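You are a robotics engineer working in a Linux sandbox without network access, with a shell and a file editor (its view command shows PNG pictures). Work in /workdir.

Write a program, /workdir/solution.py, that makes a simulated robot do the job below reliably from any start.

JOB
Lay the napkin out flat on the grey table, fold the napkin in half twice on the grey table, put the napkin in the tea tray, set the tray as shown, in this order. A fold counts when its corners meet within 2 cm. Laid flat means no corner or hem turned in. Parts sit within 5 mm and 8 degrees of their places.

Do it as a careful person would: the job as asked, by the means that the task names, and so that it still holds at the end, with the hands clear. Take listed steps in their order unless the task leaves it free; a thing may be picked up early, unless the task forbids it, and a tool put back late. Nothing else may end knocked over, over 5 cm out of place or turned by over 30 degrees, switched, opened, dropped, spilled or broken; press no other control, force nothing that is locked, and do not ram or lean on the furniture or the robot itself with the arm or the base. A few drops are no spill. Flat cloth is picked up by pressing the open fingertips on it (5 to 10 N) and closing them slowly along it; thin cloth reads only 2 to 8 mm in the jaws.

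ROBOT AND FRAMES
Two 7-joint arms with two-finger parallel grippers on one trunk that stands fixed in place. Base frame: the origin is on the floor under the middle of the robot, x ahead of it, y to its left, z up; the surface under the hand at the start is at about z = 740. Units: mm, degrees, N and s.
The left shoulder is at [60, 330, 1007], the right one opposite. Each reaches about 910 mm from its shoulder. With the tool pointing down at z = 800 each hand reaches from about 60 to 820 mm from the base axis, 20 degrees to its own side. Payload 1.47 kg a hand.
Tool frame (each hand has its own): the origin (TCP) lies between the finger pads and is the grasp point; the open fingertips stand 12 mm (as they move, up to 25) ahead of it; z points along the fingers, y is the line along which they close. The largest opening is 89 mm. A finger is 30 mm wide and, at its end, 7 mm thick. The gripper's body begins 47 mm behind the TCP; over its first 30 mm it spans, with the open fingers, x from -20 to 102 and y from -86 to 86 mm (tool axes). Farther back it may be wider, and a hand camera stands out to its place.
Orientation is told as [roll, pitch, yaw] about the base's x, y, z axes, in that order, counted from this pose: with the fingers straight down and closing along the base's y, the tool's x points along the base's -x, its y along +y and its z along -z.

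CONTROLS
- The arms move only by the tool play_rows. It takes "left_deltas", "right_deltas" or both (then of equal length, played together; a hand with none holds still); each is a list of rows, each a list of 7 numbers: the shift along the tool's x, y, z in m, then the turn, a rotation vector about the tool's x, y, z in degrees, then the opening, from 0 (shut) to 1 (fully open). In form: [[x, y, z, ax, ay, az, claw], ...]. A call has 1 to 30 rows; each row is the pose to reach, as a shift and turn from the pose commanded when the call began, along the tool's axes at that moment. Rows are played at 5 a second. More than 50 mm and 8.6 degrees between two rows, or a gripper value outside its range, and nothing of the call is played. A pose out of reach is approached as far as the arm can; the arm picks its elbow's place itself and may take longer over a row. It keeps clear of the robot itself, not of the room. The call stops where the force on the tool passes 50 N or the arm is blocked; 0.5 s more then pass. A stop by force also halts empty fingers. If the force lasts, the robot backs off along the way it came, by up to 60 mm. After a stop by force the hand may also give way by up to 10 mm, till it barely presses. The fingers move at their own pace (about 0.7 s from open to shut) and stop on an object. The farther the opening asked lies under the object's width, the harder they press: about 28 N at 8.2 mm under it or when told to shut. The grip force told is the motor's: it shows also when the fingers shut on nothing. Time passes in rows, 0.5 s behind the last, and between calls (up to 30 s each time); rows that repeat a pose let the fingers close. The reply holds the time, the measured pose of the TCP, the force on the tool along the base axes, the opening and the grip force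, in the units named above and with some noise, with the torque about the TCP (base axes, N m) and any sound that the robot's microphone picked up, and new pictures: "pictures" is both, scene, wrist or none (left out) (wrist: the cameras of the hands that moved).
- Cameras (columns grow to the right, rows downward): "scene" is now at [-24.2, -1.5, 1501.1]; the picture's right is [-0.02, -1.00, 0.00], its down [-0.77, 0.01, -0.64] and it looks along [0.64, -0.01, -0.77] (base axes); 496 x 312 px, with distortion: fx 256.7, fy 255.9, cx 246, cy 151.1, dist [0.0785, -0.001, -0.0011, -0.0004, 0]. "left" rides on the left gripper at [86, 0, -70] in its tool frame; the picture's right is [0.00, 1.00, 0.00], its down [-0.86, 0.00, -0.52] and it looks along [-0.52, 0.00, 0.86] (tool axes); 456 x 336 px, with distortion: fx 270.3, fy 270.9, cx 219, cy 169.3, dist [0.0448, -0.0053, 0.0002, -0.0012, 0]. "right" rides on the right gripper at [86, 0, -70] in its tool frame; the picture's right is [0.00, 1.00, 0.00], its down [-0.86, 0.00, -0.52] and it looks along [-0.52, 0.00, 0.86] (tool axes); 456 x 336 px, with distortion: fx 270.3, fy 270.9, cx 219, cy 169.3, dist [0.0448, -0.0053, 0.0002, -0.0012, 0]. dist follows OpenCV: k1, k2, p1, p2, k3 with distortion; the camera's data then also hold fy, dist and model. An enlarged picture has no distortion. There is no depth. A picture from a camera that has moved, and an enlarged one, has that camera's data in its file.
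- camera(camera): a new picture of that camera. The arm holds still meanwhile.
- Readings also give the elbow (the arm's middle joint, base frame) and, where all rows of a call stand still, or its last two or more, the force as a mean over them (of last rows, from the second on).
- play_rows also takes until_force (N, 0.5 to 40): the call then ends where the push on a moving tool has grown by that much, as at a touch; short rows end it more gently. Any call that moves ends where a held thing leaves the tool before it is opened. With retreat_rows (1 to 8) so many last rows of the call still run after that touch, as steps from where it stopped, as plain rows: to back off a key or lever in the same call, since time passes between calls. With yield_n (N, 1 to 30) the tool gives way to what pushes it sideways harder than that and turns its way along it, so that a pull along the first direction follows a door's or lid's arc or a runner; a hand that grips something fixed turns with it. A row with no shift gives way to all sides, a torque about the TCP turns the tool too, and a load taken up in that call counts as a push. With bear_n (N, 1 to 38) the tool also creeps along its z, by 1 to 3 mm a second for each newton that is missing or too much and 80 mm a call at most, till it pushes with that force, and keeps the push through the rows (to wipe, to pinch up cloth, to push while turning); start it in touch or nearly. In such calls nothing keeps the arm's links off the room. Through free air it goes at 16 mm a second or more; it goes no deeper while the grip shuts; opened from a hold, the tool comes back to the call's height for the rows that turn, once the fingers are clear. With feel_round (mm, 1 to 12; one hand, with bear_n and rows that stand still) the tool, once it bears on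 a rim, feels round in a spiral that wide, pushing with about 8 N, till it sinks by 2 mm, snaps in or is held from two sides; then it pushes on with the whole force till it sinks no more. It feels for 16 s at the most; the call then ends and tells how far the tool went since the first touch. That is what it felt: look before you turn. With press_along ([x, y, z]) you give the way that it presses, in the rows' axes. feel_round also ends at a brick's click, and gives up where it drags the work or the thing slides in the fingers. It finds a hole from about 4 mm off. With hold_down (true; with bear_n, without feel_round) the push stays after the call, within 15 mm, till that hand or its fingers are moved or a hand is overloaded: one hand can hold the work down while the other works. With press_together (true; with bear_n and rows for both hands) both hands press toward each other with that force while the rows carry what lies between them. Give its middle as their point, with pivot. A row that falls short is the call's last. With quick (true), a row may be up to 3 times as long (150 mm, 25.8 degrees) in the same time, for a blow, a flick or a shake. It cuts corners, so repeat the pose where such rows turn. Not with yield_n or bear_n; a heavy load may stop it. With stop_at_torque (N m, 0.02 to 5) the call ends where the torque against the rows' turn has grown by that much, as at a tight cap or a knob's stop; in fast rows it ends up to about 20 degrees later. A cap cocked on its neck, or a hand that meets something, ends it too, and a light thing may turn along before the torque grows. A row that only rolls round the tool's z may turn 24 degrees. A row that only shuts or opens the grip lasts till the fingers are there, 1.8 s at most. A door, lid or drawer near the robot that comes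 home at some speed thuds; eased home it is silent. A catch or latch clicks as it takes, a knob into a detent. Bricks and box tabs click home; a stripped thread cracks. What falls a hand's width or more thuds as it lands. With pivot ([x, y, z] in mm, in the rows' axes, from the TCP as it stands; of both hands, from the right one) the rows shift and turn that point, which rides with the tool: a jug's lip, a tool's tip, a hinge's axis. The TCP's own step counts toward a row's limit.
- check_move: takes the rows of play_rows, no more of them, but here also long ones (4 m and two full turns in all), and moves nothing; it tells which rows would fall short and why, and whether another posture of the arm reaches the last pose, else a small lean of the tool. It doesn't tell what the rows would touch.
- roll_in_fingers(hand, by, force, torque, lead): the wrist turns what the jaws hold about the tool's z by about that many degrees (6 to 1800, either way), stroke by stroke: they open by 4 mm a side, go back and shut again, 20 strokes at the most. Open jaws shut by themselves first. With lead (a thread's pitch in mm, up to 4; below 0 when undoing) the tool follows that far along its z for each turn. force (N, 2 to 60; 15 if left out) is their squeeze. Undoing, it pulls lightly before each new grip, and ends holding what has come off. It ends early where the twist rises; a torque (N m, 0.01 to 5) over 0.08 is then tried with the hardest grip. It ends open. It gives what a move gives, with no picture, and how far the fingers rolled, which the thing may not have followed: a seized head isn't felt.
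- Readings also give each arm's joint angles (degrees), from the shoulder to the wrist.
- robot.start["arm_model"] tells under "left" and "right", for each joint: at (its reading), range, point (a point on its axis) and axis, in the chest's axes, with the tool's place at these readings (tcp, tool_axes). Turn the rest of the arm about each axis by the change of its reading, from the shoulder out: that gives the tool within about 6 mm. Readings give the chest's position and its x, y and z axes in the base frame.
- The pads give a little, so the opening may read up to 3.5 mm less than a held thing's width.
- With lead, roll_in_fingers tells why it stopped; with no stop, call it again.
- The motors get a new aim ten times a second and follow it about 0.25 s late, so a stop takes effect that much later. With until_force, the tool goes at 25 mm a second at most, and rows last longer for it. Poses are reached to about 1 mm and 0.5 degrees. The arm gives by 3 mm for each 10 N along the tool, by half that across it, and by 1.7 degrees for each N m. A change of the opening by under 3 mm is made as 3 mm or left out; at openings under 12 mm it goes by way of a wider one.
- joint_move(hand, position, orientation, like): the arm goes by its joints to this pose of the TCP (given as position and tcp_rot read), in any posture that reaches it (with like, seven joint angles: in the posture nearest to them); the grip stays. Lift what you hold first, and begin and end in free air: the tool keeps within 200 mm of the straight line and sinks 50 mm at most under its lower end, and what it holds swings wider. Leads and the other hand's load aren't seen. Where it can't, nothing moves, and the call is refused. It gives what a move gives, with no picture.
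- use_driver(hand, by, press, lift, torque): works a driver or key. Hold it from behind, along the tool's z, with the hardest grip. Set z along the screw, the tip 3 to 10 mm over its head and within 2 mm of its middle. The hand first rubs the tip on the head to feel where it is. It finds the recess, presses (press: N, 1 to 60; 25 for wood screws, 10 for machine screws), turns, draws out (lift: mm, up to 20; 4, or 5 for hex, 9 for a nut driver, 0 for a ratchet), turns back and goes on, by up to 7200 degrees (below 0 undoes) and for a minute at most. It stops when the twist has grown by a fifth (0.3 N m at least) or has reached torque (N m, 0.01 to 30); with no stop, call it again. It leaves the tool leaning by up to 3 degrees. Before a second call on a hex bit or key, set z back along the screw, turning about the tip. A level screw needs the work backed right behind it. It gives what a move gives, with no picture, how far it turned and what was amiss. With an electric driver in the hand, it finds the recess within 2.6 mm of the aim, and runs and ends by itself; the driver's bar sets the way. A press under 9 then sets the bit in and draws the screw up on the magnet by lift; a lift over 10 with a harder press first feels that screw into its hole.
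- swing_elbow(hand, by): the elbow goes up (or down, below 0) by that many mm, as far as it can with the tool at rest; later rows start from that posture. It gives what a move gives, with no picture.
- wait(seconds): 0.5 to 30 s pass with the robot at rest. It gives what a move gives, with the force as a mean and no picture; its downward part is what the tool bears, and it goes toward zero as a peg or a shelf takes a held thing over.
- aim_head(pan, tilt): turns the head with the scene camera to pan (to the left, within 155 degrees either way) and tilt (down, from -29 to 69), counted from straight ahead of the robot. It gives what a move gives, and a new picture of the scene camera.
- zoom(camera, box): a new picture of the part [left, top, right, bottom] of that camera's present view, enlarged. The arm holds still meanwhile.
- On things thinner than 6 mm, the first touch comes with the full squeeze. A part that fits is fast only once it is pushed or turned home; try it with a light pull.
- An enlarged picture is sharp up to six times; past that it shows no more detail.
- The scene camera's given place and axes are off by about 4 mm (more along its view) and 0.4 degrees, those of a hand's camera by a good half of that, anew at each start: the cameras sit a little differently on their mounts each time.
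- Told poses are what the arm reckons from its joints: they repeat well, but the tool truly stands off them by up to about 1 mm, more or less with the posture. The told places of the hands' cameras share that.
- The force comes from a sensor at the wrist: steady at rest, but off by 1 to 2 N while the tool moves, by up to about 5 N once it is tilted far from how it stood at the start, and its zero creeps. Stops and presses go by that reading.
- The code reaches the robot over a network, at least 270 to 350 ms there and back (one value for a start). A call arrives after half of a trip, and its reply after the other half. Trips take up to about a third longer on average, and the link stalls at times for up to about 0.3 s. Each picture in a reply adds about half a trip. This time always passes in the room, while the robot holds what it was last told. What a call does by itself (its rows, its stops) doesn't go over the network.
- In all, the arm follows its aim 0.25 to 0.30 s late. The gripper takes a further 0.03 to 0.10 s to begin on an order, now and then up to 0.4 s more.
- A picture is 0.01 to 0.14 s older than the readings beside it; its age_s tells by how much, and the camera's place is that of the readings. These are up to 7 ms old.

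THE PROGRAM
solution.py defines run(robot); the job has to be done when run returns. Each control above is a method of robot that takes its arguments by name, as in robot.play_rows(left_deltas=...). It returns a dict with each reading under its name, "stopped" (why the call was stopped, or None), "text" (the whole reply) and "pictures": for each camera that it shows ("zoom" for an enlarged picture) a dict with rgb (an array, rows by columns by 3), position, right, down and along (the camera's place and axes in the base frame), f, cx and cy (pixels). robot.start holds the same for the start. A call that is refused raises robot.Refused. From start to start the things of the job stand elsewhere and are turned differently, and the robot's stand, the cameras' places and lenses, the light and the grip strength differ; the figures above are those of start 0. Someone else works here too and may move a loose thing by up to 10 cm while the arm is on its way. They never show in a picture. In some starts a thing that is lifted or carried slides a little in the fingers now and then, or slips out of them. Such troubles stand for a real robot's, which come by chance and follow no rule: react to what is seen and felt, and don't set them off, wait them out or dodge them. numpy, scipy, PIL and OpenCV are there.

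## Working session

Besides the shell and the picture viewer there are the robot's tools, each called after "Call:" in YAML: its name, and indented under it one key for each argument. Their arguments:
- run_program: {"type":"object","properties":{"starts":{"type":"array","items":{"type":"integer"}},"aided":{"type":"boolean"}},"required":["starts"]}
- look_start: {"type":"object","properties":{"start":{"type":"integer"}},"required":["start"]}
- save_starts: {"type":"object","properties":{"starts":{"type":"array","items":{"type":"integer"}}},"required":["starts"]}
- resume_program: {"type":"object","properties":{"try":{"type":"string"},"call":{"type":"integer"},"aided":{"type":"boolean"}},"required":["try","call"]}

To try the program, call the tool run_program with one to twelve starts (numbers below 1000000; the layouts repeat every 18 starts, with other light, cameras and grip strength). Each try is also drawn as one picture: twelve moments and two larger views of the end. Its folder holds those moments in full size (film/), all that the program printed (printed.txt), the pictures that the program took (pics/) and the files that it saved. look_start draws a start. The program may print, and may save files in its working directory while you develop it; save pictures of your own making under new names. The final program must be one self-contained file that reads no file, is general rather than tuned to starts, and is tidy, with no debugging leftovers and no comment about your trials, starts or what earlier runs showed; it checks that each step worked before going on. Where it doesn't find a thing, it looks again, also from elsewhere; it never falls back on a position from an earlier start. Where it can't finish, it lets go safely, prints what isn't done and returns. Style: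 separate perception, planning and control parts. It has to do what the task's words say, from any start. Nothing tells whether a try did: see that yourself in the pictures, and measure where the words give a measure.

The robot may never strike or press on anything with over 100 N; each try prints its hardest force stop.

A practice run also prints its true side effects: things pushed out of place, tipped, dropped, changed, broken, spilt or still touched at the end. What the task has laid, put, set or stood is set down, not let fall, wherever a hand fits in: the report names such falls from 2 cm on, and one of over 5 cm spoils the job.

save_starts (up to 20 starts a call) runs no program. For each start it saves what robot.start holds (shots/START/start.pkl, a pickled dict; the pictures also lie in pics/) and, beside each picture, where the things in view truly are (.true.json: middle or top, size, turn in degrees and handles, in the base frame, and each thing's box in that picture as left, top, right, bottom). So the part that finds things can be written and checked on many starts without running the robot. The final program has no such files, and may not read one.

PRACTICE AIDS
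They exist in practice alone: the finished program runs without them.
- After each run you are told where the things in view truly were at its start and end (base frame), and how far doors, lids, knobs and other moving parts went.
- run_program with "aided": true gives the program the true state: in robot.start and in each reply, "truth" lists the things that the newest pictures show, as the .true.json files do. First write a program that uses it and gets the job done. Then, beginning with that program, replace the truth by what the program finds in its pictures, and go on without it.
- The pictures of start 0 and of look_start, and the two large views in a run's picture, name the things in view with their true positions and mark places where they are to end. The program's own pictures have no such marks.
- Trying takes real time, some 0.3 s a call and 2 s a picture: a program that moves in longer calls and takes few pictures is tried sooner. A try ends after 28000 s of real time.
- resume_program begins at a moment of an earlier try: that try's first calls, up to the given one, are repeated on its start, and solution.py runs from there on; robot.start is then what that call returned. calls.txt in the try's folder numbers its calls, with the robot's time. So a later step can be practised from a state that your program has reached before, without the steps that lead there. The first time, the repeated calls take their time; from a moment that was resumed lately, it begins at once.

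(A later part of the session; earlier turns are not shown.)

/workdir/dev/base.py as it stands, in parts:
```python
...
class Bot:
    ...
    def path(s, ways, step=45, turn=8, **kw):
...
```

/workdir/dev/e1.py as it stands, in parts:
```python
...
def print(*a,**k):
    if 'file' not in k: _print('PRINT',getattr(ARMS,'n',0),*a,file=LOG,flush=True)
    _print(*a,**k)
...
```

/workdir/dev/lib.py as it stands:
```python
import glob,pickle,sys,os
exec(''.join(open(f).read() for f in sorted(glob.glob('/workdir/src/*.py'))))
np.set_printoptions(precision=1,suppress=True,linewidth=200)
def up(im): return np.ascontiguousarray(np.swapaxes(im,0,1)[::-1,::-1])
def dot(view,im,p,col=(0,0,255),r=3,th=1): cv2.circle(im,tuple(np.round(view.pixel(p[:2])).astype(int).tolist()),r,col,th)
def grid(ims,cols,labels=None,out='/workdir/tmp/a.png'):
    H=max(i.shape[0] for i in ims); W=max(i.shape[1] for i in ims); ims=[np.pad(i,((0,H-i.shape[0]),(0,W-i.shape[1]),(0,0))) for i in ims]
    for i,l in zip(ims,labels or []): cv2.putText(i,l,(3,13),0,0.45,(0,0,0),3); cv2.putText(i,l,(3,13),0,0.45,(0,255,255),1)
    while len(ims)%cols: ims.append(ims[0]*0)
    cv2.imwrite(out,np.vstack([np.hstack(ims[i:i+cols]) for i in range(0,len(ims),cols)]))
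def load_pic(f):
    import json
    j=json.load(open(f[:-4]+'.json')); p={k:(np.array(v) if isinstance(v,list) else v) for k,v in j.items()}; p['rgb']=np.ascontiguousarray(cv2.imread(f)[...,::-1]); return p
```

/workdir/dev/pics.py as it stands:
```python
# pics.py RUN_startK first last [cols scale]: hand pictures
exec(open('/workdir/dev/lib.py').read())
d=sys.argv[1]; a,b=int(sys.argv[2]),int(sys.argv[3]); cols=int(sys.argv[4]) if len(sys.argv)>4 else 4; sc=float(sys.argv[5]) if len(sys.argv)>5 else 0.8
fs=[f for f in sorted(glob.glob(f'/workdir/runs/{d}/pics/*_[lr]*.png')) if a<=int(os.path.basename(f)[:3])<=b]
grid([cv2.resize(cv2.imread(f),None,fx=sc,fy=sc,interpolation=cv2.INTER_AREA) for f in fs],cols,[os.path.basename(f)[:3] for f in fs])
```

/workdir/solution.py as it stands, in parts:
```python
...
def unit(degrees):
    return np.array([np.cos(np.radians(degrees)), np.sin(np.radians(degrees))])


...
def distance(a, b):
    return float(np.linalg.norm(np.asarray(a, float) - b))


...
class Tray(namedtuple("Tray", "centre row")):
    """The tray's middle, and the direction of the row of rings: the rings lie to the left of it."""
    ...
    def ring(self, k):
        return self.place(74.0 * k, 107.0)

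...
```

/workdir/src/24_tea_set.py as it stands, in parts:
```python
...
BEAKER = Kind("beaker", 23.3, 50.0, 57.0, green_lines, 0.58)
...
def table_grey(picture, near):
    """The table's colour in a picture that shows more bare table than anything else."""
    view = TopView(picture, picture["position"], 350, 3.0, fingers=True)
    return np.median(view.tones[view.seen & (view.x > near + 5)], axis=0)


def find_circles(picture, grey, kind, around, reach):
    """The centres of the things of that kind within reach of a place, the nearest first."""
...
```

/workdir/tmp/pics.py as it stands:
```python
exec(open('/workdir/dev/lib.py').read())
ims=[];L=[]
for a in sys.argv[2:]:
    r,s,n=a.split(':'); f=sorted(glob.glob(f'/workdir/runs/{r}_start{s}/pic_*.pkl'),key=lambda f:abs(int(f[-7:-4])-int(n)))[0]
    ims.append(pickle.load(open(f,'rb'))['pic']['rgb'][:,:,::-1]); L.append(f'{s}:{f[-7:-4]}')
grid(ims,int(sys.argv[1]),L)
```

```bash
cd /workdir && cp solution.py tmp/solution_099.py; cat > dev/resid.py <<'EOF'
exec(open('/workdir/dev/lib.py').read())
R={}
for d in sorted(sum((glob.glob(f'/workdir/runs/{r}*') for r in sys.argv[1:]),[])):
    fs=sorted(glob.glob(d+'/pic_*.pkl'))
    if not fs or 'Done' not in open(d+'/printed.txt').read(): continue
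    T=None
    for f in fs[::-1][:8]:
        t=pickle.load(open(f,'rb'))['truth']
        if t and sum(x['name'] in('red saucer','green tea beaker','copper tea caddy') for x in t)==5 and any(x['name']=='tea tray' and 'centre' in x for x in t): T=t; break
    if T is None: continue
    tr=[x for x in T if x['name']=='tea tray' and 'centre' in x][0]
    if not R: print(tr,[x for x in T if x['name']=='red saucer'][0])
    yaw=[v for k,v in tr.items() if k in('yaw','turn')][0]
    tray=Tray(np.array(tr['centre'][:2]),yaw+90); row=[]
    for x in T:
        if x['name'] in('red saucer','green tea beaker','copper tea caddy'):
            p=np.array(x['centre'][:2]); k=min((-1,0,1),key=lambda k:distance(p,tray.ring(k)))
            e=(p-tray.ring(k))@np.transpose([unit(tray.row),unit(tray.row+90)]); R.setdefault((x['name'],k),[]).append(np.r_[e,tr['centre'][0]])
for k,v in sorted(R.items()):
    v=np.array(v); n=np.hypot(v[:,0],v[:,1]); print(k,len(v),'mean',v[:,:2].mean(0),'sd',v[:,:2].std(0),'max',n.max().round(1),'slope/100mm',(np.polyfit(v[:,2],v[:,0],1)[0]*100).round(2))
EOF
python3 dev/resid.py 073_ 077_ 089_; ls shots | head -3; python3 -c "
import json,glob
f=glob.glob('/workdir/shots/*/pics/*scene.true.json')[0]; print(json.dumps(json.load(open(f)))[:2500])"
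```

```text
{'name': 'tea tray', 'centre': [624.0, -308.0, 749.0], 'size': [320.0, 230.0, 18.0], 'yaw': -88.0, 'tilt': 0, 'foot_top_z': [740.0, 758.0]} {'name': 'red saucer', 'centre': [546.0, -203.0, 752.0], 'size': [58.0, 58.0, 14.0], 'yaw': -133.0, 'tilt': 0, 'foot_top_z': [745.0, 758.0]}
('copper tea caddy', 0) 33 mean [0.4 0.7] sd [0.8 0.8] max 2.6 slope/100mm 0.09
('green tea beaker', -1) 33 mean [0.4 0.9] sd [1.4 1.6] max 5.4 slope/100mm 0.51
('green tea beaker', 1) 33 mean [-1.1  1. ] sd [1.4 1.4] max 4.1 slope/100mm -0.1
('red saucer', -1) 33 mean [0.8 0.8] sd [1.  1.1] max 4.5 slope/100mm 0.29
('red saucer', 1) 33 mean [-1.1  0.9] sd [0.8 1. ] max 3.5 slope/100mm 0.07
0
1
10
{"time_s": 0.0, "things": [{"name": "napkin", "centre": [423.0, 373.0, 759.0], "corners": [[346.0, 407.0, 753.0], [434.0, 257.0, 741.0], [547.0, 358.0, 755.0], [400.0, 464.0, 741.0]], "top_z": 798.0, "own_corners": [[384.0, 388.0, 741.0], [456.0, 447.0, 746.0], [547.0, 358.0, 755.0], [359.0, 281.0, 741.0]], "lies_open": 0.33, "box": [98, 138, 160, 185]}, {"name": "grey table", "top": [600.0, -85.0, 740.0], "size": [1190.0, 670.0], "yaw": 90.0}, {"name": "tea tray", "top": [528.0, -315.0, 745.0], "size": [208.0, 218.0], "yaw": -90.0}, {"name": "tea tray", "centre": [528.0, -265.0, 749.0], "size": [320.0, 230.0, 18.0], "yaw": -90.0, "tilt": 0, "foot_top_z": [740.0, 758.0], "box": [238, 101, 317, 150]}, {"name": "red saucer", "centre": [530.0, -32.0, 747.0], "size": [58.0, 58.0, 14.0], "yaw": -64.0, "tilt": 0, "foot_top_z": [740.0, 753.0], "box": [220, 126, 232, 137]}, {"name": "green tea beaker", "centre": [342.0, -268.0, 774.0], "size": [49.0, 48.0, 50.0], "yaw": -90.0, "tilt": 0, "foot_top_z": [749.0, 799.0], "box": [282, 147, 296, 161]}, {"name": "red saucer", "centre": [342.0, -196.0, 756.0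], "size": [58.0, 58.0, 14.0], "yaw": -90.0, "tilt": 0, "foot_top_z": [749.0, 762.0], "box": [264, 153, 278, 167]}, {"name": "green tea beaker", "centre": [360.0, -370.0, 774.0], "size": [49.0, 48.0, 50.0], "yaw": 72.0, "tilt": 0, "foot_top_z": [749.0, 799.0], "box": [304, 140, 318, 154]}, {"name": "copper tea caddy", "centre": [386.0, -475.0, 770.0], "size": [44.0, 44.0, 60.0], "yaw": 126.0, "tilt": 0, "foot_top_z": [740.0, 800.0], "box": [324, 132, 340, 148]}, {"name": "cup board", "centre": [342.0, -260.0, 744.0], "size": [350.0, 80.0, 9.0], "yaw": -90.0, "tilt": 0, "foot_top_z": [740.0, 749.0], "box": [243, 145, 328, 174]}, {"name": "tea tray leaflet", "centre": [793.0, 39.0, 873.0], "size": [420.0, 193.0, 265.0], "yaw": -94.0, "tilt": 0, "foot_top_z": [740.0, 1005.0], "box": [151, 31, 248, 110]}]}
```

```bash
cd /workdir && for k in 409 412; do grep -c . runs/099_start$k/calls.txt; awk '{t=$2+0; printf "%s:%s%s ", $1, ($4=="camera"?"C":$4=="joint_move"?"J":"p"), ($4=="play_rows"?sprintf("%.0f",t-l):""); l=t}' runs/099_start$k/calls.txt | cut -d' ' -f150- ; echo; done; python3 dev/pics.py 099_start412 235 300 6 0.6; cp tmp/a.png tmp/b.png;  python3 dev/pics.py 099_start409 255 320 6 0.6
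```

```text
293
150:p3 151:p4 152:C 153:p2 154:p6 155:p3 156:p4 157:p3 158:C 159:J 160:C 161:p4 162:C 163:p4 164:C 165:J 166:C 167:J 168:C 169:p3 170:C 171:p2 172:C 173:p4 174:p6 175:p2 176:p5 177:C 178:p2 179:p3 180:p2 181:p2 182:p2 183:C 184:J 185:C 186:p3 187:C 188:p2 189:C 190:p3 191:p6 192:p2 193:p5 194:C 195:p2 196:p3 197:p2 198:p2 199:p3 200:C 201:J 202:C 203:p4 204:C 205:p2 206:C 207:p3 208:p3 209:p3 210:J 211:p2 212:C 213:J 214:C 215:p4 216:C 217:J 218:C 219:p4 220:C 221:J 222:C 223:p4 224:C 225:p2 226:C 227:p3 228:p4 229:p2 230:p3 231:C 232:p2 233:p2 234:p2 235:p2 236:p2 237:C 238:J 239:C 240:p4 241:C 242:p4 243:C 244:p2 245:p4 246:p3 247:p4 248:C 249:p2 250:p2 251:p2 252:p2 253:p2 254:C 255:J 256:C 257:p3 258:C 259:p3 260:C 261:p2 262:C 263:p3 264:p4 265:p2 266:p3 267:C 268:p2 269:p3 270:p2 271:p2 272:p2 273:C 274:p2 275:C 276:J 277:C 278:p4 279:C 280:J 281:C 282:p3 283:C 284:J 285:C 286:p3 287:C 288:p2 289:C 290:p3 291:C 292:J 293:J 

289
150:J 151:C 152:J 153:C 154:p3 155:C 156:p2 157:C 158:p3 159:p6 160:p2 161:p3 162:C 163:p2 164:p2 165:p2 166:p2 167:p2 168:C 169:J 170:C 171:p3 172:C 173:p2 174:C 175:p6 176:p6 177:p2 178:p4 179:C 180:p2 181:p3 182:p2 183:p2 184:p2 185:C 186:J 187:C 188:p4 189:C 190:p4 191:C 192:p3 193:p2 194:p2 195:J 196:p2 197:C 198:J 199:C 200:p3 201:C 202:J 203:C 204:p4 205:C 206:J 207:C 208:p3 209:C 210:p4 211:C 212:p4 213:p4 214:p2 215:p4 216:C 217:p2 218:p3 219:p2 220:p2 221:p2 222:C 223:J 224:C 225:p3 226:C 227:p3 228:C 229:p3 230:p4 231:p3 232:p3 233:C 234:p2 235:p2 236:p2 237:p2 238:p2 239:C 240:J 241:C 242:p3 243:C 244:p4 245:C 246:p2 247:C 248:p3 249:p4 250:p2 251:p8 252:p3 253:p2 254:p2 255:p2 256:C 257:p2 258:C 259:p2 260:p4 261:p2 262:p3 263:C 264:p2 265:p2 266:p2 267:p2 268:p2 269:C 270:p2 271:C 272:J 273:C 274:p3 275:C 276:J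 277:C 278:p3 279:C 280:J 281:C 282:p3 283:C 284:p2 285:C 286:p3 287:C 288:J 289:J 
```

View /workdir/tmp/b.png

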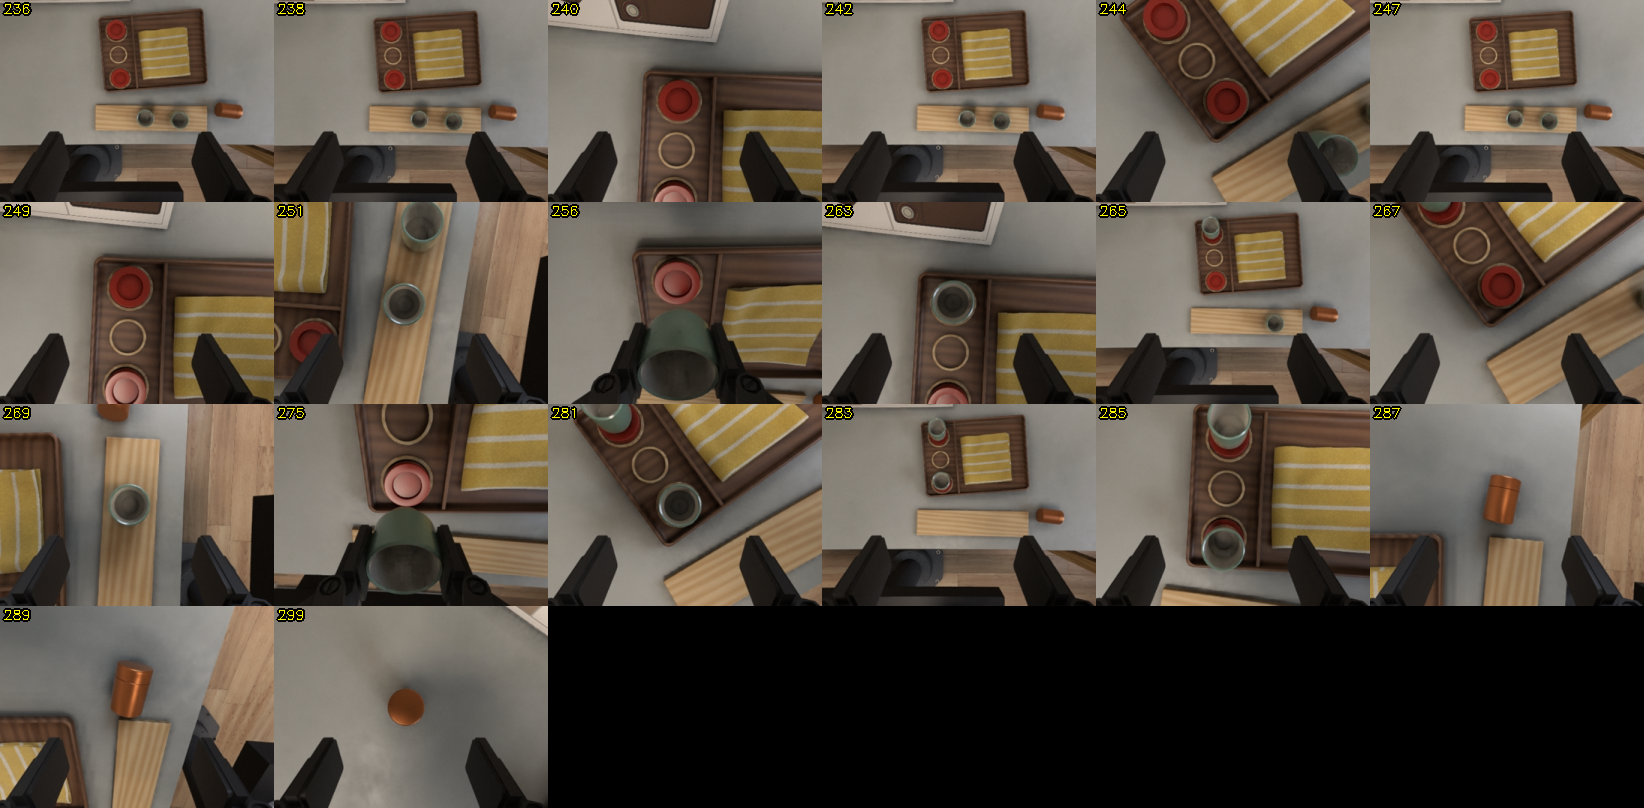

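View /workdir/tmp/a.png

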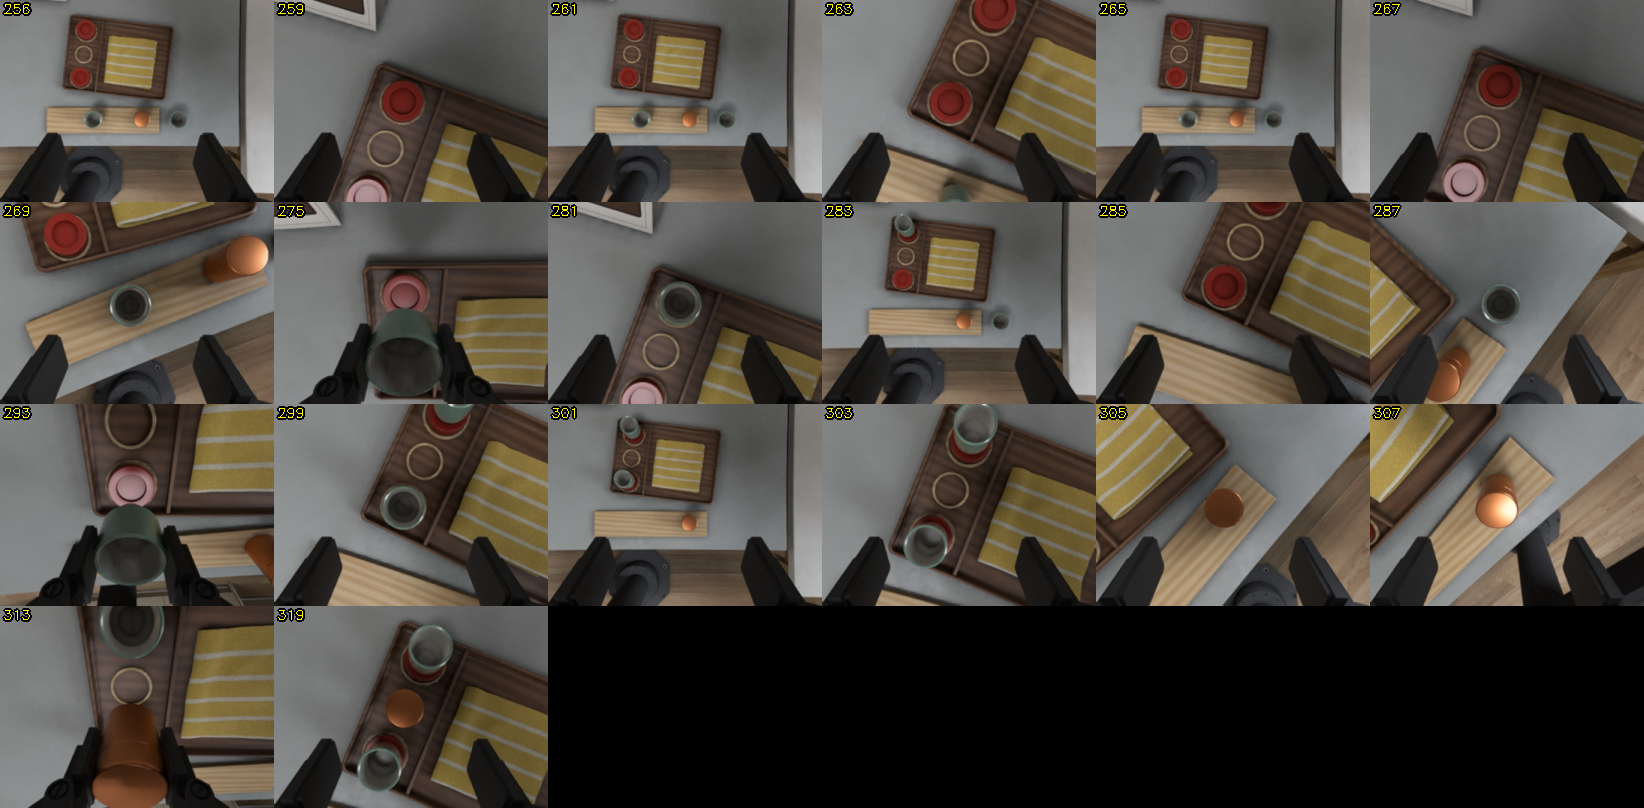

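```bash
cd /workdir && python3 - <<'EOF'
exec(open('/workdir/dev/lib.py').read())
for d,near in (('099_start409',410),('099_start412',310)):
    for f in sorted(glob.glob(f'/workdir/runs/{d}/pics/*_right.png')):
        p=load_pic(f); n=int(os.path.basename(f)[:3])
        if p['position'][2]>1240 and 215<n<262:
            g=table_grey(p,near); print(d,n,[c.round() for c in find_circles(p,g,BEAKER,p['position'][:2],420)])
EOF
```

```text
099_start409 225 [array([ 492., -219.]), array([ 498., -434.])]
099_start409 244 [array([ 491., -219.]), array([ 498., -434.])]
099_start409 254 [array([ 499., -190.]), array([ 498., -434.])]
099_start409 256 [array([ 499., -189.]), array([ 497., -434.])]
099_start409 261 [array([ 499., -189.]), array([ 497., -434.])]
099_start412 225 [array([ 393., -368.]), array([ 392., -436.])]
099_start412 236 [array([ 398., -338.]), array([ 391., -436.])]
099_start412 238 [array([ 398., -338.]), array([ 392., -436.])]
099_start412 242 [array([ 398., -338.]), array([ 392., -436.])]
099_start412 247 [array([ 399., -339.]), array([ 392., -436.])]
```

Call:
run_program:
  starts: [420,421,422,423,424,425,426,427,428,429,430,431]

```text
start 420: the program ran to its end; ended at 556 s after 256 calls; force stops 0; side effects: none; picture: runs/100_start420/film.png
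truly, at the start (base frame, mm): napkin middle [536.0, 261.0, 757.0], its own corners [[479.0, 323.0, 750.0], [558.0, 343.0, 752.0], [664.0, 244.0, 741.0], [463.0, 182.0, 741.0]], 34% lying open; grey table top [650.0, -185.0, 740.0], turned 90.0 degrees; tea tray top [582.0, -462.0, 745.0], turned -85.0 degrees; tea tray middle [578.0, -412.0, 749.0], turned -85.0 degrees; red saucer middle [392.0, -220.0, 756.0], turned -90.0 degrees; green tea beaker middle [392.0, -368.0, 774.0], turned -90.0 degrees; red saucer middle [392.0, -296.0, 756.0], turned -90.0 degrees; green tea beaker middle [392.0, -436.0, 774.0], turned -90.0 degrees; copper tea caddy middle [395.0, -589.0, 770.0], turned 39.0 degrees; cup board middle [392.0, -360.0, 744.0], turned -90.0 degrees
truly, at the end (base frame, mm): napkin middle [577.0, -452.0, 747.0], its own corners [[655.0, -516.0, 748.0], [653.0, -509.0, 746.0], [657.0, -510.0, 749.0], [652.0, -519.0, 748.0]], 27% lying open; grey table top [650.0, -185.0, 740.0], turned 90.0 degrees; tea tray top [582.0, -462.0, 745.0], turned -85.0 degrees; tea tray middle [578.0, -413.0, 749.0], turned -85.0 degrees; red saucer middle [495.0, -313.0, 752.0], turned -174.0 degrees; green tea beaker middle [639.0, -300.0, 779.0], turned -20.0 degrees; red saucer middle [640.0, -300.0, 752.0], turned -2.0 degrees; green tea beaker middle [495.0, -312.0, 779.0], turned -68.0 degrees; copper tea caddy middle [570.0, -306.0, 775.0], turned 81.0 degrees; cup board middle [393.0, -360.0, 744.0], turned -90.0 degrees
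Done: the napkin lies folded in the tray, and the tray is set.

start 421: the program ran to its end; ended at 719 s after 315 calls; force stops 0; side effects: none; picture: runs/100_start421/film.png
truly, at the start (base frame, mm): napkin middle [511.0, 256.0, 761.0], its own corners [[458.0, 283.0, 741.0], [546.0, 337.0, 746.0], [605.0, 231.0, 767.0], [462.0, 174.0, 742.0]], 33% lying open; grey table top [650.0, -235.0, 740.0], turned 90.0 degrees; tea tray top [607.0, -469.0, 745.0], turned -90.0 degrees; tea tray middle [607.0, -419.0, 749.0], turned -90.0 degrees; red saucer middle [392.0, -270.0, 756.0], turned -90.0 degrees; green tea beaker middle [415.0, -419.0, 774.0], turned -19.0 degrees; red saucer middle [392.0, -346.0, 756.0], turned -90.0 degrees; green tea beaker middle [417.0, -639.0, 765.0], turned -41.0 degrees; copper tea caddy middle [469.0, -495.0, 771.0], turned 71.0 degrees; cup board middle [392.0, -410.0, 744.0], turned -90.0 degrees
truly, at the end (base frame, mm): napkin middle [600.0, -461.0, 747.0], its own corners [[671.0, -531.0, 747.0], [670.0, -526.0, 746.0], [672.0, -527.0, 748.0], [668.0, -533.0, 748.0]], 26% lying open; grey table top [650.0, -235.0, 740.0], turned 90.0 degrees; tea tray top [607.0, -469.0, 745.0], turned -90.0 degrees; tea tray middle [607.0, -419.0, 749.0], turned -90.0 degrees; red saucer middle [533.0, -311.0, 752.0], turned 172.0 degrees; green tea beaker middle [679.0, -311.0, 779.0], turned -5.0 degrees; red saucer middle [680.0, -310.0, 752.0], turned -9.0 degrees; green tea beaker middle [534.0, -310.0, 779.0], turned 0.0 degrees; copper tea caddy middle [608.0, -311.0, 775.0], turned 45.0 degrees; cup board middle [392.0, -410.0, 744.0], turned -90.0 degrees
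Trying again: what was held has slipped out.
Done: the napkin lies folded in the tray, and the tray is set.

start 422: the program ran to its end; ended at 583 s after 272 calls; force stops 0; side effects: none; picture: runs/100_start422/film.png
truly, at the start (base frame, mm): napkin middle [606.0, 389.0, 758.0], its own corners [[557.0, 414.0, 741.0], [623.0, 482.0, 755.0], [736.0, 383.0, 741.0], [553.0, 331.0, 741.0]], 33% lying open; grey table top [800.0, -85.0, 740.0], turned 90.0 degrees; tea tray top [740.0, -330.0, 745.0], turned -95.0 degrees; tea tray middle [744.0, -280.0, 749.0], turned -95.0 degrees; red saucer middle [606.0, -27.0, 747.0], turned 66.0 degrees; green tea beaker middle [542.0, -281.0, 774.0], turned -89.0 degrees; red saucer middle [542.0, -209.0, 756.0], turned -89.0 degrees; green tea beaker middle [543.0, -349.0, 774.0], turned -89.0 degrees; copper tea caddy middle [557.0, -503.0, 762.0], turned -177.0 degrees; cup board middle [542.0, -273.0, 744.0], turned -89.0 degrees
truly, at the end (base frame, mm): napkin middle [747.0, -331.0, 747.0], its own corners [[823.0, -400.0, 746.0], [824.0, -386.0, 746.0], [821.0, -393.0, 751.0], [824.0, -398.0, 746.0]], 27% lying open; grey table top [800.0, -85.0, 740.0], turned 90.0 degrees; tea tray top [740.0, -330.0, 745.0], turned -95.0 degrees; tea tray middle [744.0, -280.0, 749.0], turned -95.0 degrees; green tea beaker middle [825.0, -177.0, 779.0], turned -159.0 degrees; red saucer middle [681.0, -165.0, 752.0], turned -178.0 degrees; green tea beaker middle [682.0, -164.0, 779.0], turned -92.0 degrees; copper tea caddy middle [753.0, -173.0, 777.0], turned -144.0 degrees; cup board middle [542.0, -273.0, 744.0], turned -89.0 degrees
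truly, parts that move: green mailer left front ear turns from 90 (shut) to 0 (open) degrees: -0 at the start, -0 to -0 on the way, -0 at the end
Done: the napkin lies folded in the tray, and the tray is set.

start 423: the program ran to its end; ended at 578 s after 264 calls; force stops 0; side effects: none; picture: runs/100_start423/film.png
truly, at the start (base frame, mm): napkin middle [492.0, 276.0, 756.0], its own corners [[419.0, 277.0, 741.0], [499.0, 358.0, 748.0], [640.0, 265.0, 741.0], [499.0, 182.0, 743.0]], 33% lying open; grey table top [600.0, -185.0, 740.0], turned 90.0 degrees; tea tray top [535.0, -421.0, 745.0], turned -93.0 degrees; tea tray middle [538.0, -371.0, 749.0], turned -93.0 degrees; red saucer middle [341.0, -187.0, 756.0], turned -21.0 degrees; green tea beaker middle [342.0, -368.0, 774.0], turned -90.0 degrees; red saucer middle [342.0, -296.0, 756.0], turned -90.0 degrees; green tea beaker middle [342.0, -436.0, 774.0], turned -90.0 degrees; copper tea caddy middle [391.0, -586.0, 770.0], turned 116.0 degrees; cup board middle [342.0, -360.0, 744.0], turned -90.0 degrees; tea tray leaflet middle [795.0, -124.0, 873.0], turned -89.0 degrees
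truly, at the end (base frame, mm): napkin middle [538.0, -408.0, 747.0], its own corners [[609.0, -481.0, 746.0], [606.0, -472.0, 746.0], [609.0, -476.0, 748.0], [603.0, -481.0, 747.0]], 26% lying open; grey table top [600.0, -185.0, 740.0], turned 90.0 degrees; tea tray top [535.0, -421.0, 745.0], turned -93.0 degrees; tea tray middle [538.0, -371.0, 749.0], turned -93.0 degrees; red saucer middle [470.0, -259.0, 752.0], turned -102.0 degrees; green tea beaker middle [618.0, -264.0, 779.0], turned 172.0 degrees; red saucer middle [616.0, -265.0, 752.0], turned -10.0 degrees; green tea beaker middle [471.0, -258.0, 779.0], turned -73.0 degrees; copper tea caddy middle [544.0, -262.0, 775.0], turned 150.0 degrees; cup board middle [342.0, -360.0, 744.0], turned -90.0 degrees
Done: the napkin lies folded in the tray, and the tray is set.

start 424: the program ran to its end; ended at 577 s after 262 calls; force stops 0; side effects: none; picture: runs/100_start424/film.png
truly, at the start (base frame, mm): napkin middle [531.0, 195.0, 758.0], its own corners [[509.0, 224.0, 741.0], [587.0, 261.0, 759.0], [638.0, 106.0, 741.0], [457.0, 156.0, 742.0]], 34% lying open; grey table top [650.0, -235.0, 740.0], turned 90.0 degrees; tea tray top [604.0, -490.0, 745.0], turned -90.0 degrees; tea tray middle [605.0, -440.0, 749.0], turned -90.0 degrees; red saucer middle [407.0, -214.0, 752.0], turned 100.0 degrees; green tea beaker middle [392.0, -418.0, 774.0], turned -90.0 degrees; red saucer middle [392.0, -346.0, 756.0], turned -90.0 degrees; green tea beaker middle [415.0, -486.0, 774.0], turned -94.0 degrees; copper tea caddy middle [430.0, -632.0, 770.0], turned -152.0 degrees; cup board middle [392.0, -410.0, 744.0], turned -90.0 degrees
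truly, at the end (base frame, mm): napkin middle [606.0, -477.0, 747.0], its own corners [[673.0, -549.0, 746.0], [677.0, -542.0, 746.0], [676.0, -543.0, 754.0], [675.0, -547.0, 754.0]], 26% lying open; grey table top [650.0, -235.0, 740.0], turned 90.0 degrees; tea tray top [604.0, -490.0, 745.0], turned -90.0 degrees; tea tray middle [605.0, -440.0, 749.0], turned -90.0 degrees; red saucer middle [532.0, -330.0, 752.0], turned 80.0 degrees; green tea beaker middle [678.0, -331.0, 779.0], turned -54.0 degrees; red saucer middle [679.0, -332.0, 752.0], turned 2.0 degrees; green tea beaker middle [531.0, -329.0, 779.0], turned -70.0 degrees; copper tea caddy middle [604.0, -332.0, 775.0], turned -113.0 degrees; cup board middle [389.0, -410.0, 744.0], turned -89.0 degrees
Trying again: the saucer is not in the fingers.
Done: the napkin lies folded in the tray, and the tray is set.

start 425: the program ran to its end; ended at 542 s after 241 calls; force stops 0; side effects: none; picture: runs/100_start425/film.png
truly, at the start (base frame, mm): napkin middle [587.0, 320.0, 757.0], its own corners [[526.0, 352.0, 740.0], [611.0, 405.0, 748.0], [722.0, 299.0, 741.0], [541.0, 239.0, 743.0]], 35% lying open; grey table top [700.0, -135.0, 740.0], turned 90.0 degrees; tea tray top [645.0, -408.0, 745.0], turned -95.0 degrees; tea tray middle [649.0, -358.0, 749.0], turned -95.0 degrees; red saucer middle [524.0, -80.0, 747.0], turned 177.0 degrees; green tea beaker middle [442.0, -318.0, 774.0], turned -90.0 degrees; red saucer middle [442.0, -246.0, 756.0], turned -90.0 degrees; green tea beaker middle [442.0, -386.0, 774.0], turned -90.0 degrees; copper tea caddy middle [442.0, -454.0, 779.0], turned -90.0 degrees; cup board middle [442.0, -310.0, 744.0], turned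 -90.0 degrees
truly, at the end (base frame, mm): napkin middle [641.0, -394.0, 747.0], its own corners [[706.0, -470.0, 748.0], [705.0, -467.0, 746.0], [712.0, -466.0, 752.0], [705.0, -468.0, 751.0]], 27% lying open; grey table top [700.0, -135.0, 740.0], turned 90.0 degrees; tea tray top [645.0, -408.0, 745.0], turned -95.0 degrees; tea tray middle [649.0, -358.0, 749.0], turned -95.0 degrees; red saucer middle [731.0, -258.0, 752.0], turned 140.0 degrees; green tea beaker middle [733.0, -258.0, 779.0], turned -157.0 degrees; red saucer middle [586.0, -246.0, 752.0], turned 173.0 degrees; green tea beaker middle [584.0, -246.0, 779.0], turned -26.0 degrees; copper tea caddy middle [658.0, -252.0, 775.0], turned -77.0 degrees; cup board middle [442.0, -310.0, 744.0], turned -90.0 degrees
Done: the napkin lies folded in the tray, and the tray is set.

start 426: the program ran to its end; ended at 521 s after 244 calls; force stops 0; side effects: none; picture: runs/100_start426/film.png
truly, at the start (base frame, mm): napkin middle [532.0, 286.0, 757.0], its own corners [[462.0, 284.0, 740.0], [543.0, 385.0, 763.0], [670.0, 322.0, 741.0], [496.0, 222.0, 741.0]], 34% lying open; grey table top [700.0, -135.0, 740.0], turned 90.0 degrees; tea tray top [653.0, -389.0, 745.0], turned -87.0 degrees; tea tray middle [651.0, -339.0, 749.0], turned -87.0 degrees; red saucer middle [459.0, -116.0, 752.0], turned 26.0 degrees; green tea beaker middle [442.0, -318.0, 774.0], turned -90.0 degrees; red saucer middle [442.0, -246.0, 756.0], turned -90.0 degrees; green tea beaker middle [461.0, -404.0, 774.0], turned 64.0 degrees; copper tea caddy middle [470.0, -537.0, 762.0], turned -178.0 degrees; cup board middle [442.0, -310.0, 744.0], turned -90.0 degrees
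truly, at the end (base frame, mm): napkin middle [648.0, -379.0, 747.0], its own corners [[719.0, -451.0, 746.0], [721.0, -438.0, 746.0], [715.0, -449.0, 749.0], [713.0, -453.0, 749.0]], 26% lying open; grey table top [700.0, -135.0, 740.0], turned 90.0 degrees; tea tray top [653.0, -389.0, 745.0], turned -87.0 degrees; tea tray middle [651.0, -339.0, 749.0], turned -87.0 degrees; red saucer middle [571.0, -234.0, 752.0], turned -40.0 degrees; green tea beaker middle [718.0, -229.0, 779.0], turned -57.0 degrees; red saucer middle [718.0, -229.0, 752.0], turned 178.0 degrees; green tea beaker middle [571.0, -235.0, 779.0], turned 78.0 degrees; copper tea caddy middle [646.0, -231.0, 775.0], turned -97.0 degrees; cup board middle [441.0, -310.0, 744.0], turned -90.0 degrees
Done: the napkin lies folded in the tray, and the tray is set.

start 427: the program ran to its end; ended at 612 s after 271 calls; force stops 0; side effects: none; picture: runs/100_start427/film.png
truly, at the start (base frame, mm): napkin middle [653.0, 408.0, 758.0], its own corners [[547.0, 418.0, 741.0], [652.0, 494.0, 745.0], [792.0, 414.0, 741.0], [610.0, 330.0, 741.0]], 35% lying open; grey table top [750.0, -35.0, 740.0], turned 90.0 degrees; tea tray top [678.0, -306.0, 745.0], turned -97.0 degrees; tea tray middle [684.0, -256.0, 749.0], turned -97.0 degrees; red saucer middle [492.0, -70.0, 756.0], turned -90.0 degrees; green tea beaker middle [492.0, -218.0, 774.0], turned -90.0 degrees; red saucer middle [492.0, -146.0, 756.0], turned -90.0 degrees; green tea beaker middle [499.0, -433.0, 765.0], turned -7.0 degrees; copper tea caddy middle [501.0, -327.0, 779.0], turned 18.0 degrees; cup board middle [492.0, -210.0, 744.0], turned -90.0 degrees
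truly, at the end (base frame, mm): napkin middle [677.0, -292.0, 747.0], its own corners [[738.0, -371.0, 746.0], [739.0, -366.0, 746.0], [738.0, -367.0, 752.0], [736.0, -373.0, 754.0]], 27% lying open; grey table top [750.0, -35.0, 740.0], turned 90.0 degrees; tea tray top [678.0, -306.0, 745.0], turned -97.0 degrees; tea tray middle [684.0, -256.0, 749.0], turned -97.0 degrees; red saucer middle [626.0, -141.0, 752.0], turned 171.0 degrees; green tea beaker middle [772.0, -159.0, 779.0], turned -122.0 degrees; red saucer middle [771.0, -159.0, 752.0], turned 169.0 degrees; green tea beaker middle [625.0, -142.0, 779.0], turned 20.0 degrees; copper tea caddy middle [697.0, -151.0, 775.0], turned 9.0 degrees; cup board middle [496.0, -210.0, 744.0], turned -91.0 degrees
truly, parts that move: green mailer left front ear turns from 90 (shut) to 0 (open) degrees: -0 at the start, -0 to -0 on the way, -0 at the end; green mailer front wall turns from 90 (shut) to 0 (open) degrees: -0 at the start, -0 to -0 on the way, -0 at the end
Done: the napkin lies folded in the tray, and the tray is set.

start 428: the program ran to its end; ended at 561 s after 248 calls; force stops 0; side effects: none; picture: runs/100_start428/film.png
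truly, at the start (base frame, mm): napkin middle [464.0, 275.0, 757.0], its own corners [[435.0, 300.0, 741.0], [527.0, 342.0, 748.0], [579.0, 199.0, 741.0], [416.0, 203.0, 741.0]], 36% lying open; grey table top [650.0, -185.0, 740.0], turned 90.0 degrees; tea tray top [601.0, -446.0, 745.0], turned -92.0 degrees; tea tray middle [603.0, -396.0, 749.0], turned -92.0 degrees; red saucer middle [402.0, -94.0, 747.0], turned -62.0 degrees; green tea beaker middle [392.0, -368.0, 774.0], turned -90.0 degrees; red saucer middle [392.0, -296.0, 756.0], turned -90.0 degrees; green tea beaker middle [392.0, -436.0, 774.0], turned -90.0 degrees; copper tea caddy middle [393.0, -591.0, 770.0], turned 34.0 degrees; cup board middle [392.0, -360.0, 744.0], turned -90.0 degrees; tea tray leaflet middle [855.0, -71.0, 873.0], turned -93.0 degrees
truly, at the end (base frame, mm): napkin middle [603.0, -435.0, 747.0], its own corners [[672.0, -507.0, 747.0], [670.0, -504.0, 746.0], [677.0, -501.0, 748.0], [673.0, -508.0, 748.0]], 26% lying open; grey table top [650.0, -185.0, 740.0], turned 90.0 degrees; tea tray top [601.0, -446.0, 745.0], turned -92.0 degrees; tea tray middle [603.0, -396.0, 749.0], turned -92.0 degrees; red saucer middle [534.0, -286.0, 752.0], turned -100.0 degrees; green tea beaker middle [680.0, -291.0, 779.0], turned -5.0 degrees; red saucer middle [680.0, -291.0, 752.0], turned -9.0 degrees; green tea beaker middle [533.0, -287.0, 779.0], turned -75.0 degrees; copper tea caddy middle [605.0, -287.0, 775.0], turned 71.0 degrees; cup board middle [392.0, -360.0, 744.0], turned -90.0 degrees
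Done: the napkin lies folded in the tray, and the tray is set.

start 429: the program ran to its end; ended at 134 s after 67 calls; force stops 1, the hardest at 54 N; side effects: none; picture: runs/100_start429/film.png
truly, at the start (base frame, mm): napkin middle [566.0, 354.0, 758.0], its own corners [[534.0, 374.0, 741.0], [585.0, 439.0, 748.0], [691.0, 336.0, 741.0], [519.0, 277.0, 741.0]], 33% lying open; grey table top [650.0, -85.0, 740.0], turned 90.0 degrees; tea tray top [598.0, -349.0, 745.0], turned -88.0 degrees; tea tray middle [596.0, -299.0, 749.0], turned -88.0 degrees; red saucer middle [406.0, -66.0, 752.0], turned 90.0 degrees; green tea beaker middle [408.0, -279.0, 774.0], turned -156.0 degrees; red saucer middle [396.0, -193.0, 756.0], turned -91.0 degrees; green tea beaker middle [416.0, -488.0, 765.0], turned 171.0 degrees; copper tea caddy middle [408.0, -416.0, 779.0], turned 85.0 degrees; cup board middle [395.0, -257.0, 744.0], turned -91.0 degrees
truly, at the end (base frame, mm): napkin middle [340.0, -132.0, 748.0], its own corners [[321.0, -208.0, 626.0], [324.0, 33.0, 741.0], [368.0, -141.0, 750.0], [376.0, -232.0, 754.0]], 29% lying open; grey table top [650.0, -85.0, 740.0], turned 90.0 degrees; tea tray top [598.0, -349.0, 745.0], turned -88.0 degrees; tea tray middle [596.0, -299.0, 749.0], turned -88.0 degrees; red saucer middle [406.0, -66.0, 752.0], turned 90.0 degrees; green tea beaker middle [408.0, -279.0, 774.0], turned -156.0 degrees; red saucer middle [396.0, -193.0, 756.0], turned -91.0 degrees; green tea beaker middle [416.0, -488.0, 765.0], turned 171.0 degrees; copper tea caddy middle [408.0, -416.0, 779.0], turned 85.0 degrees; cup board middle [395.0, -257.0, 744.0], turned -91.0 degrees
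Trying again: a move was stopped: stopped in row 7 (left hand): the force on the tool passed its limit at 54 N (the readings are from after the stop); the commanded pose is now the measured one.
Trying again: the napkin does not lie in the tray.
Not done: the napkin is not folded and stowed, and the tray is not set, because the napkin does not lie in the tray.

start 430: the program ran to its end; ended at 657 s after 298 calls; force stops 0; side effects: none; picture: runs/100_start430/film.png
truly, at the start (base frame, mm): napkin middle [506.0, 260.0, 761.0], its own corners [[472.0, 281.0, 744.0], [554.0, 331.0, 760.0], [616.0, 215.0, 742.0], [450.0, 187.0, 741.0]], 30% lying open; grey table top [650.0, -185.0, 740.0], turned 90.0 degrees; tea tray top [605.0, -416.0, 745.0], turned -85.0 degrees; tea tray middle [601.0, -366.0, 749.0], turned -85.0 degrees; red saucer middle [462.0, -110.0, 747.0], turned 64.0 degrees; green tea beaker middle [392.0, -368.0, 774.0], turned -90.0 degrees; red saucer middle [392.0, -296.0, 756.0], turned -90.0 degrees; green tea beaker middle [392.0, -436.0, 774.0], turned -90.0 degrees; copper tea caddy middle [419.0, -591.0, 762.0], turned -7.0 degrees; tea tray leaflet middle [848.0, -84.0, 873.0], turned -88.0 degrees
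truly, at the end (base frame, mm): napkin middle [603.0, -412.0, 747.0], its own corners [[676.0, -480.0, 746.0], [676.0, -472.0, 746.0], [682.0, -475.0, 749.0], [677.0, -481.0, 746.0]], 27% lying open; grey table top [650.0, -185.0, 740.0], turned 90.0 degrees; tea tray top [605.0, -416.0, 745.0], turned -85.0 degrees; tea tray middle [601.0, -366.0, 749.0], turned -85.0 degrees; red saucer middle [665.0, -254.0, 752.0], turned 40.0 degrees; green tea beaker middle [664.0, -255.0, 779.0], turned -19.0 degrees; red saucer middle [521.0, -265.0, 752.0], turned -170.0 degrees; green tea beaker middle [520.0, -266.0, 779.0], turned -68.0 degrees; copper tea caddy middle [594.0, -259.0, 775.0], turned 101.0 degrees; cup board middle [392.0, -360.0, 744.0], turned -90.0 degrees
Done: the napkin lies folded in the tray, and the tray is set.

start 431: the program ran to its end; ended at 548 s after 247 calls; force stops 0; side effects: none; picture: runs/100_start431/film.png
truly, at the start (base frame, mm): napkin middle [499.0, 337.0, 754.0], its own corners [[441.0, 355.0, 741.0], [552.0, 410.0, 742.0], [627.0, 275.0, 741.0], [452.0, 267.0, 749.0]], 38% lying open; grey table top [600.0, -135.0, 740.0], turned 90.0 degrees; tea tray top [562.0, -386.0, 745.0], turned -89.0 degrees; tea tray middle [562.0, -336.0, 749.0], turned -89.0 degrees; red saucer middle [348.0, -123.0, 753.0], turned -103.0 degrees; green tea beaker middle [342.0, -318.0, 774.0], turned -90.0 degrees; red saucer middle [342.0, -246.0, 756.0], turned -90.0 degrees; green tea beaker middle [342.0, -386.0, 774.0], turned -90.0 degrees; copper tea caddy middle [367.0, -539.0, 762.0], turned 5.0 degrees; cup board middle [342.0, -310.0, 744.0], turned -90.0 degrees
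truly, at the end (base frame, mm): napkin middle [558.0, -374.0, 747.0], its own corners [[631.0, -445.0, 746.0], [628.0, -434.0, 746.0], [631.0, -443.0, 748.0], [631.0, -446.0, 747.0]], 27% lying open; grey table top [600.0, -135.0, 740.0], turned 90.0 degrees; tea tray top [562.0, -386.0, 745.0], turned -89.0 degrees; tea tray middle [562.0, -336.0, 749.0], turned -89.0 degrees; red saucer middle [488.0, -229.0, 752.0], turned 172.0 degrees; green tea beaker middle [631.0, -229.0, 779.0], turned -25.0 degrees; red saucer middle [632.0, -227.0, 752.0], turned -170.0 degrees; green tea beaker middle [486.0, -230.0, 779.0], turned -77.0 degrees; copper tea caddy middle [562.0, -228.0, 775.0], turned 10.0 degrees; cup board middle [341.0, -310.0, 744.0], turned -90.0 degrees
Done: the napkin lies folded in the tray, and the tray is set.
```

```bash
cd /workdir && awk '{t=$2+0; printf "%s:%s%s ", $1, ($4=="camera"?"C":$4=="joint_move"?"J":"p"), ($4=="play_rows"?sprintf("%.1f",t-l):""); l=t}' runs/100_start429/calls.txt; python3 dev/pics.py 100_start429 1 200 4 0.9; cp tmp/a.png tmp/b.png; ls runs/100_start422/pics/*right.png | tail -22 | sed 's/.*\///' | tr '\n' ' '; python3 dev/pics.py 100_start422 252 330 5 0.75
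```

```text
1:J 2:J 3:C 4:J 5:C 6:p4.8 7:p4.9 8:p1.3 9:J 10:p1.5 11:C 12:p4.2 13:p4.5 14:p1.3 15:J 16:p1.4 17:C 18:p4.4 19:p4.3 20:p1.2 21:J 22:p1.4 23:C 24:p4.3 25:p2.4 26:p1.5 27:p2.1 28:p2.1 29:J 30:p1.5 31:p2.0 32:J 33:p1.4 34:J 35:J 36:C 37:p2.1 38:J 39:C 40:J 41:C 42:p2.7 43:C 44:p2.4 45:J 46:p2.1 47:J 48:J 49:J 50:C 51:p2.1 52:J 53:C 54:p3.3 55:C 56:p2.2 57:J 58:p2.1 59:J 60:J 61:J 62:C 63:p2.1 64:J 65:C 66:J 67:J 248_right.png 250_right.png 252_right.png 257_right.png 264_right.png 266_right.png 268_right.png 270_right.png 272_right.png 282_right.png 284_right.png 289_right.png 296_right.png 298_right.png 300_right.png 302_right.png 304_right.png 306_right.png 308_right.png 311_right.png 313_right.png 315_right.png 
```

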